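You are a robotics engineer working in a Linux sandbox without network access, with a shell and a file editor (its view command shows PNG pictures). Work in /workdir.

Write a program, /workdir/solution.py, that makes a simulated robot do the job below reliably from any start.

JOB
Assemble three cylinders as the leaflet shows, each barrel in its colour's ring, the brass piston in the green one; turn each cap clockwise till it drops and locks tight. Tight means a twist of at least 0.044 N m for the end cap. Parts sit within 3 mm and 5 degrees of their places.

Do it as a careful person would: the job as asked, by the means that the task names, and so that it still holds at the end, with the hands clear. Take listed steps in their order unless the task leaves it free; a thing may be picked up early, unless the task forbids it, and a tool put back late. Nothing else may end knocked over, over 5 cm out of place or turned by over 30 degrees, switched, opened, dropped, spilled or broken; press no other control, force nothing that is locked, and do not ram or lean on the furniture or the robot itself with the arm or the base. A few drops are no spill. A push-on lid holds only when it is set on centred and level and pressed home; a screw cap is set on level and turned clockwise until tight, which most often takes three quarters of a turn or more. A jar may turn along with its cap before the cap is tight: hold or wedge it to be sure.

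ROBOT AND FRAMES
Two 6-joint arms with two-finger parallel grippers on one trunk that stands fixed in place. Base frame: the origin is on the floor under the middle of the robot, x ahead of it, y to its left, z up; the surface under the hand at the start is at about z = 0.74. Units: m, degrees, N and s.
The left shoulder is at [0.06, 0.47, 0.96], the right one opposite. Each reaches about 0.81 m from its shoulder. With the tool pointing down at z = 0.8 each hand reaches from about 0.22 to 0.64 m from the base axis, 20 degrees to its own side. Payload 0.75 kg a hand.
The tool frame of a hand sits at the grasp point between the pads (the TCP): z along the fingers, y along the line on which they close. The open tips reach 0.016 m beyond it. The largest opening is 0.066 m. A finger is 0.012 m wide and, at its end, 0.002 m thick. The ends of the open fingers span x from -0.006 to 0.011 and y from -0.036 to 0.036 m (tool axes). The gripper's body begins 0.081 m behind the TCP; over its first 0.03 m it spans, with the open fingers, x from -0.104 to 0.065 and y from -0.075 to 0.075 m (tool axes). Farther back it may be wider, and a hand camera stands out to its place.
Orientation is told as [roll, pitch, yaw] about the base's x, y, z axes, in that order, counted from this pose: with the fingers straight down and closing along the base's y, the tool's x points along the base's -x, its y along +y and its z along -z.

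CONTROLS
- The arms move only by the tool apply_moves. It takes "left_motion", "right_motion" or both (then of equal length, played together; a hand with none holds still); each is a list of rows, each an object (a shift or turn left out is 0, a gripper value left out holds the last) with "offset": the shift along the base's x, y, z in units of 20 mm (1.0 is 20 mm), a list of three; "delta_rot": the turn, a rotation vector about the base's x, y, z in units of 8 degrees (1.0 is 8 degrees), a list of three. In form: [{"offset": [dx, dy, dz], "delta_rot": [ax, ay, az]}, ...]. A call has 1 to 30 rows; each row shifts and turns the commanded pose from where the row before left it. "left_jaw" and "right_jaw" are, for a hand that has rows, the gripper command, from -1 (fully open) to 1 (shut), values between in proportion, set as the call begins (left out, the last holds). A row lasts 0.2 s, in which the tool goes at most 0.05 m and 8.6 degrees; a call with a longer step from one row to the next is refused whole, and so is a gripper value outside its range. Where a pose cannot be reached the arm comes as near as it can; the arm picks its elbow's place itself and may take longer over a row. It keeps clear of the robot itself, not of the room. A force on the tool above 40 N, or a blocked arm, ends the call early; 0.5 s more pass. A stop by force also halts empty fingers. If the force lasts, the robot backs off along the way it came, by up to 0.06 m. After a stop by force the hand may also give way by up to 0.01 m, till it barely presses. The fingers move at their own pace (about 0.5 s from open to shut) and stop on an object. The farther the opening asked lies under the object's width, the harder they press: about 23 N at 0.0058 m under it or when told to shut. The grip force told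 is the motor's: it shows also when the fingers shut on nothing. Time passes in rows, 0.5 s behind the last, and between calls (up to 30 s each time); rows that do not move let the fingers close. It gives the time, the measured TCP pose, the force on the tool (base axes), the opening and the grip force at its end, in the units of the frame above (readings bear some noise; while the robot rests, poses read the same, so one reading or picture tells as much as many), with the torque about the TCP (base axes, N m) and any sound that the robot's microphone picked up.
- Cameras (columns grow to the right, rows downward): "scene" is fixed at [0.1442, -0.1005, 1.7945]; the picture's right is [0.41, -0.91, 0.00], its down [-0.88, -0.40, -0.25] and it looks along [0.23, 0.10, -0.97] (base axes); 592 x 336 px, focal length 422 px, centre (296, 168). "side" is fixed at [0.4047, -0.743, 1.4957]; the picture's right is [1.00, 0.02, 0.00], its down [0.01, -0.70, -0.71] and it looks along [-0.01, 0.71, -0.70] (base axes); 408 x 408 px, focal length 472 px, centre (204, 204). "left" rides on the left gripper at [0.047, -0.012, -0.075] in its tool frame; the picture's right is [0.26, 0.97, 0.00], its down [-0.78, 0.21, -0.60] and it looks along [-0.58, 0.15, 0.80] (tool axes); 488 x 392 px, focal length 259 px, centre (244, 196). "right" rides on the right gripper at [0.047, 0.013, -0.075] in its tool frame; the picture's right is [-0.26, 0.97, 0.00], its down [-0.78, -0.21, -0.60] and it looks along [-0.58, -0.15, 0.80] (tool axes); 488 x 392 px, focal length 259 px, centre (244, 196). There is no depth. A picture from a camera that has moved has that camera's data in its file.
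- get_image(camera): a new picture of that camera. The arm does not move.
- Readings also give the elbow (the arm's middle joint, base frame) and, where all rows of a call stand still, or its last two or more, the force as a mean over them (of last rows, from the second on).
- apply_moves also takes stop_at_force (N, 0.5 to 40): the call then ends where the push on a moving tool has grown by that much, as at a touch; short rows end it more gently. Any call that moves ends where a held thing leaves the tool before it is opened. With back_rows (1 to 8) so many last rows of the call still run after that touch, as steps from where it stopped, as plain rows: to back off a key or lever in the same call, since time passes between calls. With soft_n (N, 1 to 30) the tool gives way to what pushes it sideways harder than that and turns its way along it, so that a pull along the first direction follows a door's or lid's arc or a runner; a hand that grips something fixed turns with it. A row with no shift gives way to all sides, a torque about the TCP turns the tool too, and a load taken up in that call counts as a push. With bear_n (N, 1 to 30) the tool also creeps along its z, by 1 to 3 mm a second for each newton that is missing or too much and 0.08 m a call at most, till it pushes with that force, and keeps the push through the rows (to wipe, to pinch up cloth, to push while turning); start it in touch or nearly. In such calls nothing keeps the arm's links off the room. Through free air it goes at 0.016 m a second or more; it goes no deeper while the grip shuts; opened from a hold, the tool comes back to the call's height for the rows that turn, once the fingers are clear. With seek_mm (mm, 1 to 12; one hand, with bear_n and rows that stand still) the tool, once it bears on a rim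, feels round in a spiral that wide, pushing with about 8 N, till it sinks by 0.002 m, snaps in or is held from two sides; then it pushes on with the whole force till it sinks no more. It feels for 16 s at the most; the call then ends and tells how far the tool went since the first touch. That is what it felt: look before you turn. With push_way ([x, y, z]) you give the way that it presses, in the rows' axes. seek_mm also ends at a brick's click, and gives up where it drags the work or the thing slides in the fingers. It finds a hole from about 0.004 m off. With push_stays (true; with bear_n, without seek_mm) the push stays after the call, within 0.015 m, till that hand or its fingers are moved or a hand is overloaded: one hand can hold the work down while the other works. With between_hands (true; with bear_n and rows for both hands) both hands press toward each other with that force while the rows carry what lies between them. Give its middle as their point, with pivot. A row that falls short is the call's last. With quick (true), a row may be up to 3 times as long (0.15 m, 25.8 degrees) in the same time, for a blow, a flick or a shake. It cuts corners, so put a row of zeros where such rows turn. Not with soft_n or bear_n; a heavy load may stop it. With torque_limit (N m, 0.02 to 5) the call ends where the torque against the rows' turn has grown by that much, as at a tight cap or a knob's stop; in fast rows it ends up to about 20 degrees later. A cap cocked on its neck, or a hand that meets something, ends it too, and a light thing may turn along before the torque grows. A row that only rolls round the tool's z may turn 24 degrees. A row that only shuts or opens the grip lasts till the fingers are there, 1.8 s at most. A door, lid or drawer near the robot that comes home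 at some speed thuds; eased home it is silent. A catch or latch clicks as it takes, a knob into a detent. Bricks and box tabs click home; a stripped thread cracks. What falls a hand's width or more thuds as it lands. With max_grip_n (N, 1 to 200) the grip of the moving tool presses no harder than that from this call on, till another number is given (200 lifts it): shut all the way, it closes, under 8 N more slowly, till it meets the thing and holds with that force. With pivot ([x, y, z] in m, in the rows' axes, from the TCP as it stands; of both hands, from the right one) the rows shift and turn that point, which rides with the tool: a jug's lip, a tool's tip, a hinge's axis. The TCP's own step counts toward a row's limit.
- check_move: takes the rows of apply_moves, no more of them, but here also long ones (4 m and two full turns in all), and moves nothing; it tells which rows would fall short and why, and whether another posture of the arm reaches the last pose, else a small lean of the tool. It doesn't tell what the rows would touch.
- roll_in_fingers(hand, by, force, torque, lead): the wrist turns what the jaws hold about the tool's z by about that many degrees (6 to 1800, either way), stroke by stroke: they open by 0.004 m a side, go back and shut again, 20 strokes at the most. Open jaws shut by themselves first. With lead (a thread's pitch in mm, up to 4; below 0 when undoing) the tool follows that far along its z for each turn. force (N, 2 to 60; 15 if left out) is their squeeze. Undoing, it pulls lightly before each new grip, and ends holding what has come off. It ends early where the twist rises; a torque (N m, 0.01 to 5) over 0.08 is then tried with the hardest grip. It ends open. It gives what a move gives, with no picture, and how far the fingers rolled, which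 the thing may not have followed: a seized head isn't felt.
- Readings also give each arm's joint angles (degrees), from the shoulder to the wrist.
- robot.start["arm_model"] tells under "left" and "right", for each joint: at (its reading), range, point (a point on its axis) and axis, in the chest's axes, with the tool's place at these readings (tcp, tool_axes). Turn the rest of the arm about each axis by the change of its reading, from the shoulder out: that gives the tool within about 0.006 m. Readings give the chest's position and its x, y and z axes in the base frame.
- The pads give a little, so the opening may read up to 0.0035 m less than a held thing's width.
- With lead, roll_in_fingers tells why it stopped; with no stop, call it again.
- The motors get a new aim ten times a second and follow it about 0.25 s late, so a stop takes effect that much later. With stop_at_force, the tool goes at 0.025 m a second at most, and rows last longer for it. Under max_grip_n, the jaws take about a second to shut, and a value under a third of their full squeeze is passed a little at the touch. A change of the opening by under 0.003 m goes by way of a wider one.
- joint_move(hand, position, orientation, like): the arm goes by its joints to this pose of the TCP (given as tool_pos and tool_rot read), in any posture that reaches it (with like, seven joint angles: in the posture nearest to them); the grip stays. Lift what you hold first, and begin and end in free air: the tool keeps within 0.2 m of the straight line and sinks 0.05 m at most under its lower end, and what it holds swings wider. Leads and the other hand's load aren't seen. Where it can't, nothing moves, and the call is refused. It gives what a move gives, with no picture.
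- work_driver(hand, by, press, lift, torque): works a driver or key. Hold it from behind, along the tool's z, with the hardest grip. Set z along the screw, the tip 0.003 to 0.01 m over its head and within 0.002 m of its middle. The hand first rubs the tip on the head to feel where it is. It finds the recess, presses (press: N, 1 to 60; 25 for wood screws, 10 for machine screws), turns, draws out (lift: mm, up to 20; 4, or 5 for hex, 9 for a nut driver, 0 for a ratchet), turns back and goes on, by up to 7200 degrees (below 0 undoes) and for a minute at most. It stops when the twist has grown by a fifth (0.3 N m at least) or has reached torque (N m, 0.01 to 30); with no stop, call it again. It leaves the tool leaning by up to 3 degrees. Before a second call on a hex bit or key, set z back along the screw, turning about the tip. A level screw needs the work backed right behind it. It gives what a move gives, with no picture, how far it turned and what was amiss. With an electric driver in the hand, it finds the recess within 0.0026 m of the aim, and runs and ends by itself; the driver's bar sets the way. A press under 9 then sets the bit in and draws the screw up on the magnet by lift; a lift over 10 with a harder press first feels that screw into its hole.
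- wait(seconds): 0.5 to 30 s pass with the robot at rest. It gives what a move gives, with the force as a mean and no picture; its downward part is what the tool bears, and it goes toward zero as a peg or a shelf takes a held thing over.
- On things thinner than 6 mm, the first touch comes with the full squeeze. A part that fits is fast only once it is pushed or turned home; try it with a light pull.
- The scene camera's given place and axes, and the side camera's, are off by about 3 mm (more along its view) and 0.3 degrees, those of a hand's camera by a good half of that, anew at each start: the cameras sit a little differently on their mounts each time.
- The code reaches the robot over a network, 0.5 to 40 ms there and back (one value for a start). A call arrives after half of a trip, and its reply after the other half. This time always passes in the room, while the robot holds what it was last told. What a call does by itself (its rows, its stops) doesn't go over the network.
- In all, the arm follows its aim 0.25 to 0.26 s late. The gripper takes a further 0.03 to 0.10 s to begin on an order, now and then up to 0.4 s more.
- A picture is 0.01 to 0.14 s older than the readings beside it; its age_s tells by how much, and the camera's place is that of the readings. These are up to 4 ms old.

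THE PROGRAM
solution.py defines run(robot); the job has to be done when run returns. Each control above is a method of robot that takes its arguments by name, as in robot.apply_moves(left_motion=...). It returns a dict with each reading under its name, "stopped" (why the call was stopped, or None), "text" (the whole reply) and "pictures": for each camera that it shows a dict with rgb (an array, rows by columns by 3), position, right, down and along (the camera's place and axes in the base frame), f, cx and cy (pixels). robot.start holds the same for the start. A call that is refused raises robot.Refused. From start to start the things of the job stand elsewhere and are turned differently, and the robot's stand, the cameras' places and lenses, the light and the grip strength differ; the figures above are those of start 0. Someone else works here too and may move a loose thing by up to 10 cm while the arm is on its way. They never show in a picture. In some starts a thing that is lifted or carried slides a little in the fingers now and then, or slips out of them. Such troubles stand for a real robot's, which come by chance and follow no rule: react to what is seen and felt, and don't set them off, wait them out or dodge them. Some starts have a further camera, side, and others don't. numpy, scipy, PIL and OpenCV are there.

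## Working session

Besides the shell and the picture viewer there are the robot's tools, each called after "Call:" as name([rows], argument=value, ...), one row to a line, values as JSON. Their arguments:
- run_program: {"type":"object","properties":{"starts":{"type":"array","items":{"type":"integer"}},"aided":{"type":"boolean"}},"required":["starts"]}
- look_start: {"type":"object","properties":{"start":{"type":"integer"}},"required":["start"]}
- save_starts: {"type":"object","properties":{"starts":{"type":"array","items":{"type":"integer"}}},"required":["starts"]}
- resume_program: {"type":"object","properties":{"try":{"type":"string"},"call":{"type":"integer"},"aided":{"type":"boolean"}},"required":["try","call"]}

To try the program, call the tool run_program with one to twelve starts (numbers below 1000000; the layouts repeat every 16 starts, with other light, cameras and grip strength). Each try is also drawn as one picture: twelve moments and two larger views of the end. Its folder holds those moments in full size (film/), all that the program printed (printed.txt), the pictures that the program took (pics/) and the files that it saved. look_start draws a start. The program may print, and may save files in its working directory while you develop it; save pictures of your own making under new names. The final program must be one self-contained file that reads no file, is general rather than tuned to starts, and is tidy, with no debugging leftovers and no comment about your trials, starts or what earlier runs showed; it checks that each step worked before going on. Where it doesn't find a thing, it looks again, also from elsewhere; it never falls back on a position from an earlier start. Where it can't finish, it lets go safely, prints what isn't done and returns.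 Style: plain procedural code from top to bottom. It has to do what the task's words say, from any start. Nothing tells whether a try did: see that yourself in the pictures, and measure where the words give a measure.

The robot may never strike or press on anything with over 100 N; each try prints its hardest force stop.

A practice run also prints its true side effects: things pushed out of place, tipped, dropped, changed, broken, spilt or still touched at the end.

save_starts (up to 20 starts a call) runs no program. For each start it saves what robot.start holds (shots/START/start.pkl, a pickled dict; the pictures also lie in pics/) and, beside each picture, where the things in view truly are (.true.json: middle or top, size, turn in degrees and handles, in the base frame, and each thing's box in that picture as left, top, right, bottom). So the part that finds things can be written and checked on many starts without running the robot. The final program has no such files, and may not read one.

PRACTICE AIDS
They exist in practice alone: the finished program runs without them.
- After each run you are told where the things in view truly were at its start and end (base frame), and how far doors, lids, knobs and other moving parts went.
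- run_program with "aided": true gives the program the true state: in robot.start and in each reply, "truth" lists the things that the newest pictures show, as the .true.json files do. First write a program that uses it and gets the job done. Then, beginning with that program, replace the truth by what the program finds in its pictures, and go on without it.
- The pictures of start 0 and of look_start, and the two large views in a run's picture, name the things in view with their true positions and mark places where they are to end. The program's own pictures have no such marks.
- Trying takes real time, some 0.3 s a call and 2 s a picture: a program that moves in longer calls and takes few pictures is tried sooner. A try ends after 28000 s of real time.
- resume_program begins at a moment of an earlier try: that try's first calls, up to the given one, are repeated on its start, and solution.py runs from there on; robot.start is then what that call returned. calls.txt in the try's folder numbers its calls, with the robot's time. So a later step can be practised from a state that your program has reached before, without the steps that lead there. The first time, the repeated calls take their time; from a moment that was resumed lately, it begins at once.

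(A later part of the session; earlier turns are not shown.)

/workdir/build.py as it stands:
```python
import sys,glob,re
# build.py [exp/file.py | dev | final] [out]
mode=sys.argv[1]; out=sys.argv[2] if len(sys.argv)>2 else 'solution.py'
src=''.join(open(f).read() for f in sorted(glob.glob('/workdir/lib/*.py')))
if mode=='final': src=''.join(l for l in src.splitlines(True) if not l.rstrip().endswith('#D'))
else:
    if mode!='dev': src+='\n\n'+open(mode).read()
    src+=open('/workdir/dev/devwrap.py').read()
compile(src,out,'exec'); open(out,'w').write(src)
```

Call:
run_program(starts=[436,446,447,448,449,450,451,452], aided=true)

```text
start 436: the program ran to its end; ended at 974 s after 733 calls; force stops 0; side effects: none; picture: runs/065_start436/film.png
truly, at the start (base frame, m): wide-bore barrel middle [0.533, -0.058, 0.752], turned 108.0 degrees; large piston middle [0.415, 0.05, 0.751], turned 60.0 degrees; coil spring middle [0.514, -0.135, 0.748], turned -40.0 degrees; narrow-bore barrel middle [0.38, 0.294, 0.752], turned -123.0 degrees; small piston middle [0.336, -0.002, 0.751], turned 100.0 degrees; wide-bore barrel middle [0.387, 0.206, 0.752], turned -31.0 degrees; large piston middle [0.419, -0.099, 0.751], turned 39.0 degrees; coil spring middle [0.293, -0.125, 0.748], turned -6.0 degrees; end cap middle [0.388, -0.167, 0.764], turned -76.0 degrees; end cap middle [0.403, -0.223, 0.764], turned -41.0 degrees; end cap middle [0.417, -0.279, 0.764], turned -6.0 degrees; cap stand middle [0.403, -0.223, 0.752], turned -76.0 degrees; red tape gun middle [0.459, 0.519, 0.769], turned 10.0 degrees; small parts tray middle [0.528, -0.239, 0.744], turned -95.0 degrees; leaflet middle [0.748, 0.045, 0.873], turned -93.0 degrees
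truly, at the end (base frame, m): wide-bore barrel middle [0.47, 0.1, 0.766], turned 14.0 degrees; large piston middle [0.471, 0.1, 0.767], turned -76.0 degrees; narrow-bore barrel middle [0.47, 0.019, 0.766], turned -114.0 degrees; small piston middle [0.47, 0.019, 0.767], turned -5.0 degrees; coil spring middle [0.47, -0.059, 0.769], turned -93.0 degrees; wide-bore barrel middle [0.47, -0.06, 0.766], turned -48.0 degrees; large piston middle [0.47, -0.06, 0.767], turned -104.0 degrees; coil spring middle [0.471, 0.1, 0.769], turned -116.0 degrees; end cap middle [0.47, 0.1, 0.779], turned 17.0 degrees; end cap middle [0.47, 0.019, 0.779], turned 127.0 degrees; end cap middle [0.47, -0.06, 0.779], turned 67.0 degrees; black lead middle [0.378, -0.475, 0.743]; red tape gun middle [0.459, 0.519, 0.769], turned 10.0 degrees; black plug middle [0.505, -0.451, 0.746], turned -90.0 degrees; black plug middle [0.505, -0.499, 0.746], turned -90.0 degrees; blue lead middle [0.378, -0.625, 0.743]
truly, parts that move: brown carton right wall turns from 90 (shut) to 0 (open) degrees: 2 at the start, 2 to 2 on the way, 2 at the end; brown carton right bottom flap turns from 90 (shut) to 0 (open) degrees: -0 at the start, -0 to -0 on the way, -0 at the end
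calls 733 real 487 cpu 48

start 446: the program ran to its end; ended at 1195 s after 908 calls; force stops 0; side effects: none; picture: runs/065_start446/film.png
truly, at the start (base frame, m): wide-bore barrel middle [0.477, 0.202, 0.752], turned 64.0 degrees; large piston middle [0.28, 0.051, 0.751], turned 146.0 degrees; coil spring middle [0.303, -0.291, 0.748], turned 162.0 degrees; narrow-bore barrel middle [0.491, 0.126, 0.752], turned -34.0 degrees; small piston middle [0.604, -0.254, 0.751], turned -156.0 degrees; wide-bore barrel middle [0.345, 0.023, 0.752], turned 33.0 degrees; large piston middle [0.471, -0.067, 0.751], turned 82.0 degrees; coil spring middle [0.581, -0.315, 0.748], turned -4.0 degrees; end cap middle [0.362, -0.127, 0.764], turned -121.0 degrees; end cap middle [0.333, -0.177, 0.764], turned -86.0 degrees; end cap middle [0.303, -0.227, 0.764], turned -51.0 degrees; cap stand middle [0.333, -0.177, 0.752], turned -121.0 degrees; small parts tray middle [0.47, -0.225, 0.744], turned -90.0 degrees; leaflet middle [0.667, -0.011, 0.873], turned -94.0 degrees; black plug middle [0.455, -0.451, 0.746], turned -90.0 degrees; black lead middle [0.328, -0.475, 0.743]
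truly, at the end (base frame, m): wide-bore barrel middle [0.42, 0.1, 0.766], turned -102.0 degrees; large piston middle [0.42, 0.101, 0.767], turned 25.0 degrees; coil spring middle [0.419, 0.021, 0.769], turned 154.0 degrees; narrow-bore barrel middle [0.42, 0.02, 0.766], turned -178.0 degrees; small piston middle [0.42, 0.02, 0.767], turned 111.0 degrees; wide-bore barrel middle [0.42, -0.06, 0.766], turned -124.0 degrees; large piston middle [0.419, -0.059, 0.767], turned 166.0 degrees; coil spring middle [0.42, -0.058, 0.769], turned -84.0 degrees; end cap middle [0.42, 0.1, 0.779], turned 138.0 degrees; end cap middle [0.42, -0.06, 0.779], turned 126.0 degrees; end cap middle [0.42, 0.02, 0.779], turned -64.0 degrees; red tape gun middle [0.409, 0.519, 0.769], turned 10.0 degrees; black lead middle [0.328, -0.475, 0.743]; black plug middle [0.455, -0.451, 0.746], turned -90.0 degrees; black plug middle [0.455, -0.499, 0.746], turned -90.0 degrees; blue plug middle [0.455, -0.601, 0.746], turned -90.0 degrees
truly, parts that move: brown carton right wall turns from 90 (shut) to 0 (open) degrees: 2 at the start, 2 to 2 on the way, 2 at the end
calls 908 real 593 cpu 63

start 447: the program ran to its end; ended at 937 s after 707 calls; force stops 0; side effects: none; picture: runs/065_start447/film.png
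truly, at the start (base frame, m): wide-bore barrel middle [0.571, 0.069, 0.752], turned -6.0 degrees; large piston middle [0.38, -0.105, 0.751], turned 11.0 degrees; coil spring middle [0.571, -0.153, 0.748], turned -126.0 degrees; narrow-bore barrel middle [0.41, -0.166, 0.752], turned -135.0 degrees; small piston middle [0.612, -0.396, 0.751], turned -16.0 degrees; coil spring middle [0.352, -0.037, 0.748], turned 47.0 degrees; wide-bore barrel middle [0.416, 0.126, 0.752], turned 161.0 degrees; large piston middle [0.394, 0.027, 0.751], turned -177.0 degrees; coil spring middle [0.286, -0.142, 0.748], turned 44.0 degrees; end cap middle [0.403, -0.28, 0.764], turned -88.0 degrees; end cap middle [0.405, -0.338, 0.764], turned -53.0 degrees; end cap middle [0.407, -0.396, 0.764], turned -18.0 degrees; cap stand middle [0.405, -0.338, 0.752], turned -88.0 degrees; small parts tray middle [0.52, -0.325, 0.744], turned -90.0 degrees; red tape gun middle [0.459, 0.419, 0.769], turned 10.0 degrees
truly, at the end (base frame, m): wide-bore barrel middle [0.47, 0.0, 0.766], turned -130.0 degrees; large piston middle [0.47, 0.001, 0.767], turned 149.0 degrees; coil spring middle [0.47, -0.081, 0.769], turned 107.0 degrees; narrow-bore barrel middle [0.469, -0.08, 0.766], turned 21.0 degrees; small piston middle [0.469, -0.08, 0.767], turned -115.0 degrees; coil spring middle [0.471, -0.161, 0.769], turned -85.0 degrees; wide-bore barrel middle [0.47, -0.16, 0.766], turned 99.0 degrees; large piston middle [0.47, -0.16, 0.767], turned 29.0 degrees; coil spring middle [0.47, 0.001, 0.769], turned 172.0 degrees; end cap middle [0.47, -0.16, 0.779], turned 106.0 degrees; end cap middle [0.47, 0.0, 0.779], turned 111.0 degrees; end cap middle [0.469, -0.08, 0.779], turned 23.0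 degrees; red tape gun middle [0.459, 0.419, 0.769], turned 10.0 degrees; cap stand middle [0.404, -0.339, 0.752], turned -88.0 degrees; black lead middle [0.378, -0.575, 0.743]; black plug middle [0.505, -0.551, 0.746], turned -90.0 degrees
truly, parts that move: brown carton right wall turns from 90 (shut) to 0 (open) degrees: 2 at the start, 2 to 2 on the way, 2 at the end; brown carton right bottom flap turns from 90 (shut) to 0 (open) degrees: -0 at the start, -0 to -0 on the way, -0 at the end; brown carton back bottom flap turns from 90 (shut) to 0 (open) degrees: 0 at the start, 0 to 0 on the way, 0 at the end
calls 707 real 488 cpu 47

start 448: the program ran to its end; ended at 953 s after 716 calls; force stops 0; side effects: none; picture: runs/065_start448/film.png
truly, at the start (base frame, m): wide-bore barrel middle [0.414, 0.263, 0.752], turned 66.0 degrees; large piston middle [0.331, -0.089, 0.751], turned -131.0 degrees; coil spring middle [0.522, -0.215, 0.748], turned 28.0 degrees; narrow-bore barrel middle [0.373, 0.155, 0.752], turned 6.0 degrees; small piston middle [0.389, -0.115, 0.751], turned -68.0 degrees; coil spring middle [0.65, -0.359, 0.748], turned 99.0 degrees; wide-bore barrel middle [0.388, 0.06, 0.752], turned 67.0 degrees; large piston middle [0.544, -0.128, 0.751], turned 85.0 degrees; coil spring middle [0.563, -0.186, 0.748], turned -47.0 degrees; end cap middle [0.398, -0.223, 0.764], turned -102.0 degrees; end cap middle [0.386, -0.28, 0.764], turned -67.0 degrees; end cap middle [0.374, -0.337, 0.764], turned -32.0 degrees; cap stand middle [0.386, -0.28, 0.752], turned -102.0 degrees; red tape gun middle [0.459, 0.419, 0.769], turned 10.0 degrees; small parts tray middle [0.52, -0.325, 0.744], turned -90.0 degrees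; leaflet middle [0.735, -0.088, 0.873], turned -92.0 degrees
truly, at the end (base frame, m): wide-bore barrel middle [0.47, 0.0, 0.766], turned 101.0 degrees; large piston middle [0.47, 0.0, 0.767], turned 32.0 degrees; coil spring middle [0.47, -0.08, 0.769], turned -83.0 degrees; narrow-bore barrel middle [0.469, -0.08, 0.766], turned -8.0 degrees; small piston middle [0.47, -0.08, 0.767], turned 98.0 degrees; coil spring middle [0.471, -0.158, 0.769], turned -18.0 degrees; wide-bore barrel middle [0.47, -0.16, 0.766], turned -97.0 degrees; large piston middle [0.471, -0.16, 0.767], turned -40.0 degrees; coil spring middle [0.47, -0.002, 0.769], turned -111.0 degrees; end cap middle [0.47, 0.0, 0.779], turned -18.0 degrees; end cap middle [0.47, -0.16, 0.779], turned 139.0 degrees; end cap middle [0.469, -0.08, 0.779], turned 1.0 degrees; red tape gun middle [0.459, 0.419, 0.769], turned 10.0 degrees; black lead middle [0.378, -0.575, 0.743]; cap stand middle [0.385, -0.28, 0.752], turned -101.0 degrees; black plug middle [0.505, -0.551, 0.746], turned -90.0 degrees
truly, parts that move: brown carton right bottom flap turns from 90 (shut) to 0 (open) degrees: -0 at the start, -0 to -0 on the way, -0 at the end; brown carton right wall turns from 90 (shut) to 0 (open) degrees: 2 at the start, 2 to 2 on the way, 2 at the end; brown carton back bottom flap turns from 90 (shut) to 0 (open) degrees: 0 at the start, 0 to 0 on the way, 0 at the end; brown carton back wall turns from 90 (shut) to 0 (open) degrees: 178 at the start, 178 to 178 on the way, 178 at the end
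calls 716 real 490 cpu 47

start 449: the program ran to its end; ended at 1242 s after 902 calls; force stops 0; side effects: none; picture: runs/065_start449/film.png
truly, at the start (base frame, m): wide-bore barrel middle [0.451, -0.089, 0.752], turned -165.0 degrees; large piston middle [0.382, -0.148, 0.751], turned 88.0 degrees; coil spring middle [0.585, 0.034, 0.748], turned -6.0 degrees; narrow-bore barrel middle [0.381, 0.039, 0.752], turned -120.0 degrees; small piston middle [0.734, -0.235, 0.751], turned 76.0 degrees; coil spring middle [0.5, -0.217, 0.75], turned -150.0 degrees; wide-bore barrel middle [0.42, 0.206, 0.752], turned 21.0 degrees; large piston middle [0.439, 0.032, 0.751], turned 10.0 degrees; coil spring middle [0.363, -0.276, 0.748], turned -123.0 degrees; end cap middle [0.433, -0.232, 0.764], turned -91.0 degrees; end cap middle [0.432, -0.29, 0.764], turned -56.0 degrees; end cap middle [0.431, -0.348, 0.764], turned -21.0 degrees; cap stand middle [0.432, -0.29, 0.752], turned -91.0 degrees; small parts tray middle [0.57, -0.325, 0.744], turned -90.0 degrees; black plug middle [0.555, -0.551, 0.746], turned -90.0 degrees; black lead middle [0.428, -0.575, 0.743]
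truly, at the end (base frame, m): wide-bore barrel middle [0.519, 0.0, 0.766], turned -139.0 degrees; large piston middle [0.52, -0.159, 0.767], turned -106.0 degrees; coil spring middle [0.519, -0.001, 0.769], turned -47.0 degrees; narrow-bore barrel middle [0.52, -0.08, 0.766], turned 124.0 degrees; small piston middle [0.52, -0.079, 0.767], turned -118.0 degrees; coil spring middle [0.52, -0.079, 0.769], turned 110.0 degrees; wide-bore barrel middle [0.52, -0.16, 0.766], turned 85.0 degrees; large piston middle [0.52, 0.0, 0.767], turned -15.0 degrees; coil spring middle [0.522, -0.159, 0.769], turned 23.0 degrees; end cap middle [0.52, -0.16, 0.779], turned 87.0 degrees; end cap middle [0.519, 0.0, 0.779], turned 105.0 degrees; end cap middle [0.52, -0.08, 0.779], turned 4.0 degrees; red tape gun middle [0.509, 0.419, 0.769], turned 10.0 degrees; cap stand middle [0.432, -0.29, 0.752], turned -91.0 degrees; black lead middle [0.428, -0.575, 0.743]; brown carton right bottom flap middle [0.413, 0.65, 0.744], turned to -0.0 degrees (shut 90.0, open 0.0)
truly, parts that move: brown carton right bottom flap turns from 90 (shut) to 0 (open) degrees: -0 at the start, -0 to -0 on the way, -0 at the end; brown carton back bottom flap turns from 90 (shut) to 0 (open) degrees: 0 at the start, 0 to 0 on the way, 0 at the end; brown carton right wall turns from 90 (shut) to 0 (open) degrees: 2 at the start, 2 to 2 on the way, 2 at the end
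calls 902 real 626 cpu 91

start 450: the program ran to its end; ended at 1031 s after 775 calls; force stops 0; side effects: none; picture: runs/065_start450/film.png
truly, at the start (base frame, m): wide-bore barrel middle [0.375, 0.156, 0.752], turned 2.0 degrees; large piston middle [0.595, -0.12, 0.751], turned -62.0 degrees; narrow-bore barrel middle [0.383, -0.021, 0.752], turned 120.0 degrees; small piston middle [0.563, -0.043, 0.751], turned 163.0 degrees; coil spring middle [0.645, -0.236, 0.748], turned 140.0 degrees; wide-bore barrel middle [0.536, 0.131, 0.752], turned 111.0 degrees; large piston middle [0.591, 0.092, 0.751], turned -151.0 degrees; end cap middle [0.43, -0.177, 0.764], turned -96.0 degrees; end cap middle [0.424, -0.235, 0.764], turned -61.0 degrees; end cap middle [0.419, -0.293, 0.764], turned -26.0 degrees; cap stand middle [0.424, -0.235, 0.752], turned -96.0 degrees; small parts tray middle [0.52, -0.225, 0.744], turned -90.0 degrees; black plug middle [0.505, -0.451, 0.746], turned -90.0 degrees; black lead middle [0.378, -0.475, 0.743]; black plug middle [0.505, -0.499, 0.746], turned -90.0 degrees; red tape gun middle [0.459, 0.519, 0.769], turned 10.0 degrees
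truly, at the end (base frame, m): wide-bore barrel middle [0.47, 0.1, 0.766], turned -39.0 degrees; large piston middle [0.471, -0.059, 0.767], turned -175.0 degrees; coil spring middle [0.469, -0.059, 0.769], turned -14.0 degrees; narrow-bore barrel middle [0.47, 0.02, 0.766], turned 16.0 degrees; small piston middle [0.47, 0.02, 0.767], turned 93.0 degrees; wide-bore barrel middle [0.47, -0.06, 0.766], turned -75.0 degrees; large piston middle [0.47, 0.1, 0.767], turned 53.0 degrees; coil spring middle [0.469, 0.101, 0.769], turned -84.0 degrees; end cap middle [0.47, 0.02, 0.779], turned -98.0 degrees; end cap middle [0.47, 0.1, 0.779], turned 75.0 degrees; end cap middle [0.47, -0.06, 0.779], turned 50.0 degrees; black lead middle [0.378, -0.475, 0.743]; red tape gun middle [0.459, 0.519, 0.769], turned 10.0 degrees; black plug middle [0.505, -0.451, 0.746], turned -90.0 degrees; black plug middle [0.505, -0.499, 0.746], turned -90.0 degrees; blue lead middle [0.378, -0.625, 0.743]
truly, parts that move: brown carton right wall turns from 90 (shut) to 0 (open) degrees: 2 at the start, 2 to 2 on the way, 2 at the end
calls 775 real 519 cpu 47

start 451: the program ran to its end; ended at 933 s after 720 calls; force stops 0; side effects: none; picture: runs/065_start451/film.png
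truly, at the start (base frame, m): wide-bore barrel middle [0.271, 0.23, 0.752], turned -122.0 degrees; large piston middle [0.285, -0.163, 0.751], turned 89.0 degrees; coil spring middle [0.301, -0.027, 0.748], turned -106.0 degrees; narrow-bore barrel middle [0.358, 0.161, 0.752], turned -130.0 degrees; small piston middle [0.653, -0.324, 0.751], turned -165.0 degrees; coil spring middle [0.469, -0.134, 0.748], turned 21.0 degrees; wide-bore barrel middle [0.512, -0.033, 0.752], turned 161.0 degrees; large piston middle [0.234, -0.198, 0.751], turned 130.0 degrees; coil spring middle [0.504, -0.228, 0.748], turned 5.0 degrees; end cap middle [0.315, -0.223, 0.764], turned -76.0 degrees; end cap middle [0.329, -0.279, 0.764], turned -41.0 degrees; end cap middle [0.342, -0.335, 0.764], turned -6.0 degrees; cap stand middle [0.329, -0.279, 0.752], turned -76.0 degrees; small parts tray middle [0.47, -0.325, 0.744], turned -90.0 degrees; red tape gun middle [0.409, 0.419, 0.769], turned 10.0 degrees; leaflet middle [0.706, -0.033, 0.873], turned -92.0 degrees
truly, at the end (base frame, m): wide-bore barrel middle [0.42, -0.001, 0.766], turned -3.0 degrees; large piston middle [0.419, 0.0, 0.767], turned 33.0 degrees; coil spring middle [0.42, -0.079, 0.769], turned 133.0 degrees; narrow-bore barrel middle [0.42, -0.08, 0.766], turned -74.0 degrees; small piston middle [0.419, -0.079, 0.767], turned 82.0 degrees; coil spring middle [0.421, -0.159, 0.769], turned -102.0 degrees; wide-bore barrel middle [0.42, -0.16, 0.766], turned -1.0 degrees; large piston middle [0.42, -0.159, 0.767], turned 16.0 degrees; end cap middle [0.42, -0.001, 0.779], turned -116.0 degrees; end cap middle [0.42, -0.16, 0.779], turned 121.0 degrees; end cap middle [0.42, -0.08, 0.779], turned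 175.0 degrees; black plug middle [0.455, -0.551, 0.746], turned -90.0 degrees; black lead middle [0.328, -0.575, 0.743]; small parts tray middle [0.47, -0.325, 0.744], turned -90.0 degrees; cap stand middle [0.327, -0.28, 0.752], turned -77.0 degrees; black plug middle [0.455, -0.599, 0.746], turned -90.0 degrees
truly, parts that move: brown carton right top flap turns from 90 (shut) to 0 (open) degrees: -0 at the start, -0 to -0 on the way, -0 at the end; brown carton right wall turns from 90 (shut) to 0 (open) degrees: 2 at the start, 2 to 2 on the way, 2 at the end; brown carton right bottom flap turns from 90 (shut) to 0 (open) degrees: -0 at the start, -0 to -0 on the way, -0 at the end; brown carton back wall turns from 90 (shut) to 0 (open) degrees: 178 at the start, 178 to 178 on the way, 178 at the end; brown carton back bottom flap turns from 90 (shut) to 0 (open) degrees: 0 at the start, 0 to 0 on the way, 0 at the end
calls 720 real 481 cpu 47

start 452: the program ran to its end; ended at 1051 s after 779 calls; force stops 0; side effects: none; picture: runs/065_start452/film.png
truly, at the start (base frame, m): wide-bore barrel middle [0.533, -0.058, 0.752], turned 108.0 degrees; large piston middle [0.415, 0.05, 0.751], turned 60.0 degrees; coil spring middle [0.514, -0.135, 0.748], turned -40.0 degrees; narrow-bore barrel middle [0.38, 0.294, 0.752], turned -123.0 degrees; small piston middle [0.336, -0.002, 0.751], turned 100.0 degrees; wide-bore barrel middle [0.387, 0.206, 0.752], turned -31.0 degrees; large piston middle [0.419, -0.099, 0.751], turned 39.0 degrees; coil spring middle [0.293, -0.125, 0.748], turned -6.0 degrees; end cap middle [0.389, -0.167, 0.764], turned -76.0 degrees; end cap middle [0.403, -0.223, 0.764], turned -41.0 degrees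; end cap middle [0.417, -0.279, 0.764], turned -6.0 degrees; red tape gun middle [0.459, 0.519, 0.769], turned 10.0 degrees; cap stand middle [0.403, -0.223, 0.752], turned -76.0 degrees; small parts tray middle [0.528, -0.239, 0.744], turned -95.0 degrees; leaflet middle [0.748, 0.045, 0.873], turned -93.0 degrees
truly, at the end (base frame, m): wide-bore barrel middle [0.47, 0.1, 0.766], turned 16.0 degrees; large piston middle [0.47, 0.1, 0.767], turned -22.0 degrees; coil spring middle [0.47, 0.019, 0.769], turned -171.0 degrees; narrow-bore barrel middle [0.47, 0.02, 0.766], turned -120.0 degrees; small piston middle [0.47, 0.02, 0.767], turned -13.0 degrees; coil spring middle [0.469, -0.061, 0.769], turned -91.0 degrees; wide-bore barrel middle [0.47, -0.06, 0.766], turned -43.0 degrees; large piston middle [0.47, -0.06, 0.767], turned -83.0 degrees; coil spring middle [0.471, 0.101, 0.769], turned -116.0 degrees; end cap middle [0.47, 0.1, 0.779], turned 12.0 degrees; end cap middle [0.47, 0.02, 0.779], turned -116.0 degrees; end cap middle [0.47, -0.06, 0.779], turned 77.0 degrees; black lead middle [0.378, -0.475, 0.743]; red tape gun middle [0.459, 0.519, 0.769], turned 10.0 degrees; black plug middle [0.505, -0.451, 0.746], turned -90.0 degrees; black plug middle [0.505, -0.499, 0.746], turned -90.0 degrees
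truly, parts that move: brown carton right wall turns from 90 (shut) to 0 (open) degrees: 2 at the start, 2 to 2 on the way, 2 at the end; brown carton right bottom flap turns from 90 (shut) to 0 (open) degrees: -0 at the start, -0 to -0 on the way, -0 at the end; brown carton back bottom flap turns from 90 (shut) to 0 (open) degrees: 0 at the start, 0 to 0 on the way, 0 at the end
calls 779 real 517 cpu 54
```

```bash
cd /workdir; dev/s 065 | cut -c1-420; sed -n 18,36p runs/065_start436/dbg.txt | cut -c1-160; grep -h "  axis " runs/065_start*/dbg.txt | awk '{s=$3; b=int(s*10); c[b]++} END{for(i=0;i<=10;i++) print i/10, c[i]+0}'; grep -h "  axis 0.[12]" -B3 runs/06[45]_start*/dbg.txt | cut -c1-150 | head -40
```

```text
065_436 | 427 Cy r -2 L(779,3) | 535 Cg r -2 L(779,1) | 632 Cw r -2 L(779,115)
065_446 | 157 Py l -8 -9 + | 295 Pw r u !!315{missed} | 318 Pw r !!320{gone} | 323 Pw r relay -4 | 351 Pw r l r u relay -5 <o2.1> <o2.5> | 620 Cy l -0 L(779,0) | 718 Cg r -2 L(779,114) | 815 Cw r -1 L(779,10)
065_447 <o2.2> | 418 Cy r -1 <n39> L(779,1) | 525 Cg r -1 L(779,2) | 617 Cw r -2 L(779,7)
065_448 | 252 Pw r -8 + | 418 Cy r -0 L(779,1) | 517 Cg r -1 u L(779,9) | 618 Cw r -1 L(779,116)
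065_449 | 114 Bw l relay -9 | 238 Pg r relay -8 | 288 Pg r u -2 <n6> <o2.3> | 538 Sw r !!540{gone} | 597 Cy r -2 L(779,4) | 706 Cg r -1 L(779,0) | 800 Cw r -0 L(779,2)
065_450 <o2.4> | 449 Cy r -2 <n39> L(779,114) | 566 Cg r -1 L(779,6) | 667 Cw r -2 <n39> L(779,5)
065_451 | 406 Cy r -2 L(779,7) | 510 Cg r -0 <n39> L(779,9) | 608 Cw r -2 <n39> L(779,2)
065_452 | 246 Pw r !!249{gone} <o2.4> | 394 Sw r !!396{gone} <o2.3> | 453 Cy r -2 <n39> L(779,116) | 569 Cg r -1 L(779,4) | 674 Cw r -1 L(779,0)
[40] STEP yellow barrel yellow
[40]  plan yellow barrel [531.64 -57.83 740.83] right tilt -40.00 yaw 180.00 cost 3.10 True
[43]     jig right 0.87 [ 1.13 -0.01  1.07  0.21 -0.78 -0.36]
[43]   examine yellow barrel 0.92 [0.25 0.09 0.84] lean 0.52 T<barrel 533,-58,752 y108 t0>
[45]   examine yellow barrel 0.90 [-0.1  -0.19  0.27] lean 0.63 T<barrel 533,-58,752 y108 t0>
[50]   at grip [ 0.07  0.78 -0.2   0.68 -0.35 -0.46]
[51]   closed 38.90
[53]   slides [0.85 0.86 0.5  0.45]
[53]   held 0.85 [-0.28  0.23  0.04 -0.28 -0.17 -0.24] lean 0.88 T<barrel 532,-59,777 y109 t1>
[56]   slides [0.79 0.82 0.75 0.41]
[56]   held 0.79 [-0.79  0.11  0.46 -0.4  -1.03 -0.33] lean 0.84 T<barrel 469,105,793 y148 t0>
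[56]   axis 1.00 [ 0.33 -5.02 -0.53]
[58]   slides [0.78 0.81 0.77 0.43]
[58]   held 0.78 [-0.84  0.08  0.45 -0.37 -1.28 -0.3 ] lean 0.38 T<barrel 470,99,780 y148 t1>
[58]   axis 0.88 [0.33 0.12 0.35]
[75]   lower 17 [-0.75 -0.25 -1.77] 0 T<barrel 470,99,768 y148 t1>
[83]     jig left 0.94 [-0.73  0.93 -0.4  -0.14  0.05 -0.01]
[83]   barrel 0.97 [ 0.31 -0.7   0.62 -0.48 -1.38  0.  ] T<barrel 470,99,766 y148 t0> T<barrel 470,99,766 y148 t0>
[83]   gap error 0.83
0 0
0.1 0
0.2 0
0.3 0
0.4 0
0.5 0
0.6 2
0.7 39
0.8 105
0.9 46
1 3
```

```bash
cd /workdir; python3 build.py final; python3 dev/lint.py | tail -n +2 | cut -c1-200; cp solution.py solution_066.py; rm -rf lib_066; cp -r lib lib_066; grep -nE "truth|open\(|dbg|note\(|#D|pickle|_LOG" solution.py; wc solution.py; md5sum solution.py
```

```text
 1841 11706 88313 solution.py
9215297e4e9b452080f46be9a37a2c50  solution.py
```

Call:
run_program(starts=[500000,500001,500002,500003,500004,500005,500006,500007])

```text
start 500000: the program ran to its end; ended at 953 s after 726 calls; force stops 0; side effects: none; picture: runs/066_start500000/film.png
truly, at the start (base frame, m): wide-bore barrel middle [0.414, 0.263, 0.752], turned 66.0 degrees; large piston middle [0.331, -0.089, 0.751], turned -131.0 degrees; coil spring middle [0.522, -0.215, 0.748], turned 28.0 degrees; narrow-bore barrel middle [0.373, 0.155, 0.752], turned 6.0 degrees; small piston middle [0.389, -0.115, 0.751], turned -68.0 degrees; coil spring middle [0.65, -0.359, 0.748], turned 99.0 degrees; wide-bore barrel middle [0.388, 0.06, 0.752], turned 67.0 degrees; large piston middle [0.544, -0.128, 0.751], turned 85.0 degrees; coil spring middle [0.563, -0.186, 0.748], turned -47.0 degrees; end cap middle [0.398, -0.223, 0.764], turned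 -102.0 degrees; end cap middle [0.386, -0.28, 0.764], turned -67.0 degrees; end cap middle [0.374, -0.337, 0.764], turned -32.0 degrees; cap stand middle [0.386, -0.28, 0.752], turned -102.0 degrees; red tape gun middle [0.459, 0.419, 0.769], turned 10.0 degrees; small parts tray middle [0.52, -0.325, 0.744], turned -90.0 degrees
truly, at the end (base frame, m): wide-bore barrel middle [0.47, 0.0, 0.766], turned 116.0 degrees; large piston middle [0.47, 0.001, 0.767], turned 55.0 degrees; coil spring middle [0.47, -0.08, 0.769], turned -102.0 degrees; narrow-bore barrel middle [0.47, -0.08, 0.766], turned 20.0 degrees; small piston middle [0.47, -0.08, 0.767], turned 168.0 degrees; coil spring middle [0.471, -0.16, 0.769], turned -18.0 degrees; wide-bore barrel middle [0.469, -0.16, 0.766], turned -86.0 degrees; large piston middle [0.47, -0.16, 0.767], turned -41.0 degrees; end cap middle [0.47, -0.08, 0.779], turned 143.0 degrees; end cap middle [0.47, 0.0, 0.779], turned -8.0 degrees; end cap middle [0.469, -0.16, 0.779], turned 153.0 degrees; red tape gun middle [0.459, 0.419, 0.769], turned 10.0 degrees; black lead middle [0.378, -0.575, 0.743]; cap stand middle [0.384, -0.281, 0.752], turned -102.0 degrees; black plug middle [0.505, -0.551, 0.746], turned -90.0 degrees; small parts tray middle [0.52, -0.325, 0.744], turned -90.0 degrees
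truly, parts that move: brown carton right bottom flap turns from 90 (shut) to 0 (open) degrees: -0 at the start, -0 to -0 on the way, -0 at the end; brown carton right wall turns from 90 (shut) to 0 (open) degrees: 2 at the start, 2 to 2 on the way, 2 at the end; brown carton back bottom flap turns from 90 (shut) to 0 (open) degrees: 0 at the start, 0 to 0 on the way, 0 at the end; brown carton back wall turns from 90 (shut) to 0 (open) degrees: 178 at the start, 178 to 178 on the way, 178 at the end

start 500001: the program ran to its end; ended at 1154 s after 851 calls; force stops 0; side effects: none; picture: runs/066_start500001/film.png
truly, at the start (base frame, m): wide-bore barrel middle [0.451, -0.089, 0.752], turned -165.0 degrees; large piston middle [0.382, -0.148, 0.751], turned 88.0 degrees; coil spring middle [0.585, 0.034, 0.748], turned -6.0 degrees; narrow-bore barrel middle [0.381, 0.039, 0.752], turned -120.0 degrees; small piston middle [0.734, -0.235, 0.751], turned 76.0 degrees; coil spring middle [0.5, -0.217, 0.75], turned -150.0 degrees; wide-bore barrel middle [0.42, 0.206, 0.752], turned 21.0 degrees; large piston middle [0.439, 0.032, 0.751], turned 10.0 degrees; coil spring middle [0.363, -0.276, 0.748], turned -123.0 degrees; end cap middle [0.433, -0.232, 0.764], turned -91.0 degrees; end cap middle [0.432, -0.29, 0.764], turned -56.0 degrees; end cap middle [0.431, -0.348, 0.764], turned -21.0 degrees; cap stand middle [0.432, -0.29, 0.752], turned -91.0 degrees; small parts tray middle [0.57, -0.325, 0.744], turned -90.0 degrees
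truly, at the end (base frame, m): wide-bore barrel middle [0.52, 0.0, 0.766], turned -127.0 degrees; large piston middle [0.52, -0.161, 0.767], turned -113.0 degrees; narrow-bore barrel middle [0.52, -0.08, 0.766], turned 164.0 degrees; small piston middle [0.52, -0.08, 0.767], turned -98.0 degrees; wide-bore barrel middle [0.52, -0.16, 0.766], turned 96.0 degrees; large piston middle [0.52, 0.0, 0.767], turned 1.0 degrees; end cap middle [0.52, -0.08, 0.779], turned -75.0 degrees; end cap middle [0.52, 0.0, 0.779], turned 110.0 degrees; end cap middle [0.52, -0.16, 0.779], turned -136.0 degrees; red tape gun middle [0.509, 0.419, 0.769], turned 10.0 degrees; black lead middle [0.428, -0.575, 0.743]; cap stand middle [0.432, -0.29, 0.752], turned -91.0 degrees; black plug middle [0.555, -0.551, 0.746], turned -90.0 degrees; small parts tray middle [0.57, -0.325, 0.744], turned -90.0 degrees; black plug middle [0.555, -0.599, 0.746], turned -90.0 degrees; brown carton back bottom flap middle [0.409, 0.685, 0.751], turned to 0.0 degrees (shut 90.0, open 0.0)
truly, parts that move: brown carton right bottom flap turns from 90 (shut) to 0 (open) degrees: -0 at the start, -0 to -0 on the way, -0 at the end; brown carton back bottom flap turns from 90 (shut) to 0 (open) degrees: 0 at the start, 0 to 0 on the way, 0 at the end; brown carton right wall turns from 90 (shut) to 0 (open) degrees: 2 at the start, 2 to 2 on the way, 2 at the end; brown carton back wall turns from 90 (shut) to 0 (open) degrees: 178 at the start, 178 to 178 on the way, 178 at the end

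start 500002: the program ran to its end; ended at 959 s after 714 calls; force stops 0; side effects: none; picture: runs/066_start500002/film.png
truly, at the start (base frame, m): wide-bore barrel middle [0.375, 0.156, 0.752], turned 2.0 degrees; large piston middle [0.595, -0.12, 0.751], turned -62.0 degrees; coil spring middle [0.59, -0.005, 0.748], turned 91.0 degrees; narrow-bore barrel middle [0.383, -0.021, 0.752], turned 120.0 degrees; small piston middle [0.563, -0.043, 0.751], turned 163.0 degrees; wide-bore barrel middle [0.536, 0.131, 0.752], turned 111.0 degrees; large piston middle [0.591, 0.092, 0.751], turned -151.0 degrees; coil spring middle [0.325, -0.093, 0.748], turned 35.0 degrees; end cap middle [0.43, -0.177, 0.764], turned -96.0 degrees; end cap middle [0.424, -0.235, 0.764], turned -61.0 degrees; end cap middle [0.419, -0.293, 0.764], turned -26.0 degrees; cap stand middle [0.424, -0.235, 0.752], turned -96.0 degrees; small parts tray middle [0.52, -0.225, 0.744], turned -90.0 degrees
truly, at the end (base frame, m): wide-bore barrel middle [0.47, 0.1, 0.766], turned -69.0 degrees; large piston middle [0.47, -0.06, 0.767], turned -174.0 degrees; coil spring middle [0.469, -0.059, 0.769], turned -22.0 degrees; narrow-bore barrel middle [0.47, 0.019, 0.766], turned 16.0 degrees; small piston middle [0.471, 0.019, 0.767], turned 80.0 degrees; wide-bore barrel middle [0.469, -0.06, 0.766], turned -75.0 degrees; large piston middle [0.47, 0.101, 0.767], turned 63.0 degrees; coil spring middle [0.471, 0.1, 0.769], turned -84.0 degrees; end cap middle [0.469, -0.06, 0.779], turned 44.0 degrees; end cap middle [0.47, 0.019, 0.779], turned 13.0 degrees; end cap middle [0.47, 0.1, 0.779], turned 58.0 degrees; black lead middle [0.378, -0.475, 0.743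]; red tape gun middle [0.459, 0.519, 0.769], turned 10.0 degrees; black plug middle [0.505, -0.451, 0.746], turned -90.0 degrees; black plug middle [0.505, -0.499, 0.746], turned -90.0 degrees; cap stand middle [0.423, -0.236, 0.752], turned -95.0 degrees
truly, parts that move: brown carton right wall turns from 90 (shut) to 0 (open) degrees: 2 at the start, 2 to 2 on the way, 2 at the end; brown carton right bottom flap turns from 90 (shut) to 0 (open) degrees: -0 at the start, -0 to -0 on the way, -0 at the end; brown carton back bottom flap turns from 90 (shut) to 0 (open) degrees: 0 at the start, 0 to 0 on the way, 0 at the end

start 500003: the program ran to its end; ended at 988 s after 754 calls; force stops 0; side effects: none; picture: runs/066_start500003/film.png
truly, at the start (base frame, m): wide-bore barrel middle [0.271, 0.23, 0.752], turned -122.0 degrees; large piston middle [0.285, -0.163, 0.751], turned 89.0 degrees; narrow-bore barrel middle [0.358, 0.161, 0.752], turned -130.0 degrees; small piston middle [0.653, -0.324, 0.751], turned -165.0 degrees; coil spring middle [0.469, -0.134, 0.748], turned 21.0 degrees; wide-bore barrel middle [0.512, -0.033, 0.752], turned 161.0 degrees; large piston middle [0.234, -0.198, 0.751], turned 130.0 degrees; coil spring middle [0.504, -0.228, 0.748], turned 5.0 degrees; end cap middle [0.315, -0.223, 0.764], turned -76.0 degrees; end cap middle [0.329, -0.279, 0.764], turned -41.0 degrees; end cap middle [0.342, -0.335, 0.764], turned -6.0 degrees; cap stand middle [0.329, -0.279, 0.752], turned -76.0 degrees; small parts tray middle [0.47, -0.325, 0.744], turned -90.0 degrees; red tape gun middle [0.409, 0.419, 0.769], turned 10.0 degrees
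truly, at the end (base frame, m): wide-bore barrel middle [0.42, 0.001, 0.766], turned -9.0 degrees; large piston middle [0.419, 0.0, 0.767], turned 24.0 degrees; coil spring middle [0.42, -0.08, 0.769], turned 134.0 degrees; narrow-bore barrel middle [0.42, -0.08, 0.766], turned -67.0 degrees; small piston middle [0.419, -0.079, 0.767], turned 95.0 degrees; coil spring middle [0.418, -0.158, 0.769], turned -106.0 degrees; wide-bore barrel middle [0.42, -0.159, 0.766], turned -6.0 degrees; coil spring middle [0.419, 0.001, 0.769], turned -50.0 degrees; end cap middle [0.42, -0.159, 0.779], turned 119.0 degrees; end cap middle [0.42, 0.001, 0.779], turned 4.0 degrees; end cap middle [0.42, -0.08, 0.779], turned -50.0 degrees; red tape gun middle [0.409, 0.419, 0.769], turned 10.0 degrees; black plug middle [0.455, -0.551, 0.746], turned -90.0 degrees; black lead middle [0.328, -0.575, 0.743]; small parts tray middle [0.47, -0.325, 0.744], turned -90.0 degrees; cap stand middle [0.327, -0.28, 0.752], turned -76.0 degrees
truly, parts that move: brown carton right wall turns from 90 (shut) to 0 (open) degrees: 2 at the start, 2 to 2 on the way, 2 at the end; brown carton right top flap turns from 90 (shut) to 0 (open) degrees: -0 at the start, -0 to -0 on the way, -0 at the end; brown carton back wall turns from 90 (shut) to 0 (open) degrees: 178 at the start, 178 to 178 on the way, 178 at the end; brown carton right bottom flap turns from 90 (shut) to 0 (open) degrees: -0 at the start, -0 to -0 on the way, -0 at the end; brown carton back bottom flap turns from 90 (shut) to 0 (open) degrees: 0 at the start, 0 to 0 on the way, 0 at the end; brown carton back top flap turns from 90 (shut) to 0 (open) degrees: 0 at the start, 0 to 0 on the way, 0 at the end

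start 500004: the program ran to its end; ended at 1111 s after 791 calls; force stops 0; side effects: none; picture: runs/066_start500004/film.png
truly, at the start (base frame, m): wide-bore barrel middle [0.533, -0.058, 0.752], turned 108.0 degrees; large piston middle [0.415, 0.05, 0.751], turned 60.0 degrees; coil spring middle [0.514, -0.135, 0.748], turned -40.0 degrees; narrow-bore barrel middle [0.38, 0.294, 0.752], turned -123.0 degrees; small piston middle [0.336, -0.002, 0.751], turned 100.0 degrees; coil spring middle [0.594, -0.172, 0.75], turned 30.0 degrees; wide-bore barrel middle [0.387, 0.206, 0.752], turned -31.0 degrees; large piston middle [0.419, -0.099, 0.751], turned 39.0 degrees; coil spring middle [0.293, -0.125, 0.748], turned -6.0 degrees; end cap middle [0.389, -0.167, 0.764], turned -76.0 degrees; end cap middle [0.403, -0.223, 0.764], turned -41.0 degrees; end cap middle [0.417, -0.279, 0.764], turned -6.0 degrees; cap stand middle [0.403, -0.223, 0.752], turned -76.0 degrees; small parts tray middle [0.528, -0.239, 0.744], turned -95.0 degrees
truly, at the end (base frame, m): wide-bore barrel middle [0.47, 0.1, 0.766], turned -78.0 degrees; large piston middle [0.471, 0.1, 0.767], turned -72.0 degrees; coil spring middle [0.471, 0.02, 0.769], turned -159.0 degrees; narrow-bore barrel middle [0.47, 0.02, 0.766], turned -121.0 degrees; small piston middle [0.471, 0.02, 0.767], turned -4.0 degrees; coil spring middle [0.47, -0.06, 0.769], turned -85.0 degrees; wide-bore barrel middle [0.47, -0.06, 0.766], turned -39.0 degrees; large piston middle [0.47, -0.059, 0.767], turned -80.0 degrees; coil spring middle [0.471, 0.099, 0.769], turned -115.0 degrees; end cap middle [0.47, 0.1, 0.779], turned 41.0 degrees; end cap middle [0.47, -0.06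, 0.779], turned -39.0 degrees; end cap middle [0.47, 0.02, 0.779], turned -1.0 degrees; black lead middle [0.378, -0.475, 0.743]; red tape gun middle [0.459, 0.519, 0.769], turned 10.0 degrees; black plug middle [0.505, -0.451, 0.746], turned -90.0 degrees; black plug middle [0.505, -0.499, 0.746], turned -90.0 degrees
truly, parts that move: brown carton right wall turns from 90 (shut) to 0 (open) degrees: 2 at the start, 2 to 2 on the way, 2 at the end

start 500005: the program ran to its end; ended at 978 s after 735 calls; force stops 0; side effects: none; picture: runs/066_start500005/film.png
truly, at the start (base frame, m): wide-bore barrel middle [0.343, 0.224, 0.752], turned -179.0 degrees; large piston middle [0.312, 0.042, 0.751], turned -76.0 degrees; coil spring middle [0.258, 0.035, 0.748], turned -170.0 degrees; narrow-bore barrel middle [0.268, -0.063, 0.752], turned 143.0 degrees; small piston middle [0.349, -0.025, 0.751], turned 125.0 degrees; coil spring middle [0.247, -0.256, 0.748], turned 125.0 degrees; wide-bore barrel middle [0.288, 0.156, 0.752], turned 125.0 degrees; large piston middle [0.467, 0.199, 0.751], turned -134.0 degrees; coil spring middle [0.296, -0.28, 0.748], turned -106.0 degrees; end cap middle [0.377, -0.173, 0.764], turned -101.0 degrees; end cap middle [0.366, -0.23, 0.764], turned -66.0 degrees; end cap middle [0.355, -0.287, 0.764], turned -31.0 degrees; cap stand middle [0.366, -0.23, 0.752], turned -101.0 degrees; small parts tray middle [0.47, -0.225, 0.744], turned -90.0 degrees; black plug middle [0.455, -0.451, 0.746], turned -90.0 degrees; black lead middle [0.328, -0.475, 0.743]
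truly, at the end (base frame, m): wide-bore barrel middle [0.42, 0.1, 0.766], turned 99.0 degrees; large piston middle [0.419, -0.06, 0.767], turned 145.0 degrees; coil spring middle [0.421, 0.1, 0.769], turned 106.0 degrees; narrow-bore barrel middle [0.42, 0.02, 0.766], turned 128.0 degrees; small piston middle [0.42, 0.02, 0.767], turned -18.0 degrees; coil spring middle [0.42, 0.02, 0.769], turned -117.0 degrees; wide-bore barrel middle [0.419, -0.06, 0.766], turned 142.0 degrees; large piston middle [0.421, 0.101, 0.767], turned 73.0 degrees; coil spring middle [0.42, -0.06, 0.769], turned 74.0 degrees; end cap middle [0.42, 0.1, 0.779], turned -141.0 degrees; end cap middle [0.419, -0.06, 0.779], turned 144.0 degrees; end cap middle [0.42, 0.02, 0.779], turned 7.0 degrees; red tape gun middle [0.409, 0.519, 0.769], turned 10.0 degrees; black lead middle [0.328, -0.475, 0.743]; black plug middle [0.455, -0.451, 0.746], turned -90.0 degrees; black plug middle [0.455, -0.499, 0.746], turned -90.0 degrees
truly, parts that move: brown carton right wall turns from 90 (shut) to 0 (open) degrees: 2 at the start, 2 to 2 on the way, 2 at the end; brown carton back wall turns from 90 (shut) to 0 (open) degrees: 178 at the start, 178 to 178 on the way, 178 at the end

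start 500006: the program ran to its end; ended at 925 s after 697 calls; force stops 0; side effects: none; picture: runs/066_start500006/film.png
truly, at the start (base frame, m): wide-bore barrel middle [0.586, -0.059, 0.752], turned 178.0 degrees; large piston middle [0.525, -0.108, 0.751], turned 75.0 degrees; coil spring middle [0.41, 0.045, 0.748], turned 141.0 degrees; narrow-bore barrel middle [0.308, -0.073, 0.752], turned -87.0 degrees; small piston middle [0.387, -0.298, 0.751], turned 52.0 degrees; coil spring middle [0.418, -0.175, 0.748], turned 9.0 degrees; wide-bore barrel middle [0.351, 0.045, 0.752], turned -71.0 degrees; large piston middle [0.723, -0.351, 0.751], turned -25.0 degrees; coil spring middle [0.419, -0.212, 0.748], turned 40.0 degrees; end cap middle [0.324, -0.173, 0.764], turned -101.0 degrees; end cap middle [0.313, -0.23, 0.764], turned -66.0 degrees; end cap middle [0.302, -0.287, 0.764], turned -31.0 degrees; cap stand middle [0.313, -0.23, 0.752], turned -101.0 degrees; small parts tray middle [0.52, -0.325, 0.744], turned -90.0 degrees
truly, at the end (base frame, m): wide-bore barrel middle [0.47, 0.0, 0.766], turned 152.0 degrees; large piston middle [0.469, 0.0, 0.767], turned 64.0 degrees; coil spring middle [0.47, -0.08, 0.769], turned 18.0 degrees; narrow-bore barrel middle [0.47, -0.08, 0.766], turned 33.0 degrees; small piston middle [0.47, -0.08, 0.767], turned -126.0 degrees; coil spring middle [0.469, -0.16, 0.769], turned -124.0 degrees; wide-bore barrel middle [0.469, -0.16, 0.766], turned 137.0 degrees; large piston middle [0.469, -0.16, 0.767], turned -130.0 degrees; coil spring middle [0.469, 0.0, 0.769], turned 135.0 degrees; end cap middle [0.469, -0.16, 0.779], turned 138.0 degrees; end cap middle [0.47, -0.08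, 0.779], turned -91.0 degrees; end cap middle [0.47, 0.0, 0.779], turned 31.0 degrees; red tape gun middle [0.459, 0.419, 0.769], turned 10.0 degrees; black lead middle [0.378, -0.575, 0.743]; black plug middle [0.505, -0.551, 0.746], turned -90.0 degrees; small parts tray middle [0.52, -0.325, 0.744], turned -90.0 degrees
truly, parts that move: brown carton right wall turns from 90 (shut) to 0 (open) degrees: 2 at the start, 2 to 2 on the way, 2 at the end; brown carton back bottom flap turns from 90 (shut) to 0 (open) degrees: 0 at the start, 0 to 0 on the way, 0 at the end; brown carton right bottom flap turns from 90 (shut) to 0 (open) degrees: -0 at the start, -0 to -0 on the way, -0 at the end; brown carton back wall turns from 90 (shut) to 0 (open) degrees: 178 at the start, 178 to 178 on the way, 178 at the end

start 500007: the program ran to its end; ended at 889 s after 672 calls; force stops 0; side effects: none; picture: runs/066_start500007/film.png
truly, at the start (base frame, m): wide-bore barrel middle [0.445, 0.066, 0.752], turned 87.0 degrees; large piston middle [0.193, -0.32, 0.751], turned -65.0 degrees; coil spring middle [0.261, -0.139, 0.748], turned 90.0 degrees; narrow-bore barrel middle [0.305, -0.033, 0.752], turned 53.0 degrees; small piston middle [0.42, -0.236, 0.751], turned 70.0 degrees; coil spring middle [0.473, -0.068, 0.748], turned -165.0 degrees; wide-bore barrel middle [0.306, 0.093, 0.752], turned 38.0 degrees; large piston middle [0.26, -0.227, 0.751], turned -28.0 degrees; coil spring middle [0.558, -0.381, 0.748], turned 85.0 degrees; end cap middle [0.271, -0.33, 0.764], turned -93.0 degrees; end cap middle [0.268, -0.388, 0.764], turned -58.0 degrees; end cap middle [0.265, -0.446, 0.764], turned -23.0 degrees; small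 parts tray middle [0.42, -0.375, 0.744], turned -90.0 degrees; cap stand middle [0.268, -0.388, 0.752], turned -93.0 degrees; leaflet middle [0.649, -0.101, 0.873], turned -107.0 degrees; red tape gun middle [0.359, 0.369, 0.769], turned 10.0 degrees
truly, at the end (base frame, m): wide-bore barrel middle [0.37, -0.051, 0.766], turned -57.0 degrees; large piston middle [0.369, -0.05, 0.767], turned -87.0 degrees; coil spring middle [0.37, -0.049, 0.769], turned -122.0 degrees; narrow-bore barrel middle [0.37, -0.13, 0.766], turned -86.0 degrees; small piston middle [0.37, -0.13, 0.767], turned -26.0 degrees; coil spring middle [0.37, -0.13, 0.769], turned 66.0 degrees; wide-bore barrel middle [0.369, -0.21, 0.766], turned -96.0 degrees; large piston middle [0.369, -0.211, 0.767], turned -161.0 degrees; end cap middle [0.37, -0.051, 0.779], turned 58.0 degrees; end cap middle [0.369, -0.21, 0.779], turned 139.0 degrees; end cap middle [0.37, -0.13, 0.779], turned -78.0 degrees; red tape gun middle [0.359, 0.369, 0.769], turned 10.0 degrees; small parts tray middle [0.42, -0.375, 0.744], turned -90.0 degrees; cap stand middle [0.268, -0.387, 0.752], turned -93.0 degrees; black plug middle [0.405, -0.601, 0.746], turned -90.0 degrees; brown carton back wall middle [0.345, 0.635, 0.751], turned to 178.0 degrees (shut 90.0, open 0.0)
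truly, parts that move: brown carton back wall turns from 90 (shut) to 0 (open) degrees: 178 at the start, 178 to 178 on the way, 178 at the end; brown carton right wall turns from 90 (shut) to 0 (open) degrees: 2 at the start, 2 to 2 on the way, 2 at the end; brown carton right top flap turns from 90 (shut) to 0 (open) degrees: -0 at the start, -0 to -0 on the way, -0 at the end; brown carton back top flap turns from 90 (shut) to 0 (open) degrees: 0 at the start, 0 to 0 on the way, 0 at the end; brown carton back bottom flap turns from 90 (shut) to 0 (open) degrees: 0 at the start, 0 to 0 on the way, 0 at the end
```

```bash
cd /workdir; cat dev/ins.py; for d in runs/066_*; do echo $d $(wc -c < $d/printed.txt); done
```

```text
import sys,glob,json,cv2,numpy as np
rows=[]
for a in sys.argv[1:]:
    run,x,y=a.split(','); p=np.array([float(x),float(y),.777]); row=[]
    for f in sorted(glob.glob(f'/workdir/runs/{run}/pics/*.json')):
        if 'scene' in f or 'side' in f: continue
        c=json.load(open(f)); d=p-c['position']; z=d@c['along']
        u,v=c['cx']+c['f']*(d@c['right'])/z,c['cy']+c['f']*(d@c['down'])/z
        if .08<z<.15 and abs(u-244)<70 and abs(v-175)<70:
            im=cv2.imread(f[:-4]+'png'); t=cv2.resize(cv2.getRectSubPix(im,(130,130),(float(u),float(v))),(150,150))
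            cv2.putText(t,run[-3:]+' '+f.split('/')[-1][:3],(2,12),0,.45,(0,0,255),1); row.append(t)
    print(run,len(row))
    if len(row)>10: row=[row[i] for i in np.linspace(len(row)//3,len(row)-1,10).astype(int)]
    rows.append(np.hstack(row+[np.zeros((150,150,3),np.uint8)]*(10-len(row))))
cv2.imwrite('/workdir/dev/ins.png',np.vstack(rows))
runs/066_start500000 0
runs/066_start500001 0
runs/066_start500002 0
runs/066_start500003 0
runs/066_start500004 0
runs/066_start500005 0
runs/066_start500006 0
runs/066_start500007 0
```

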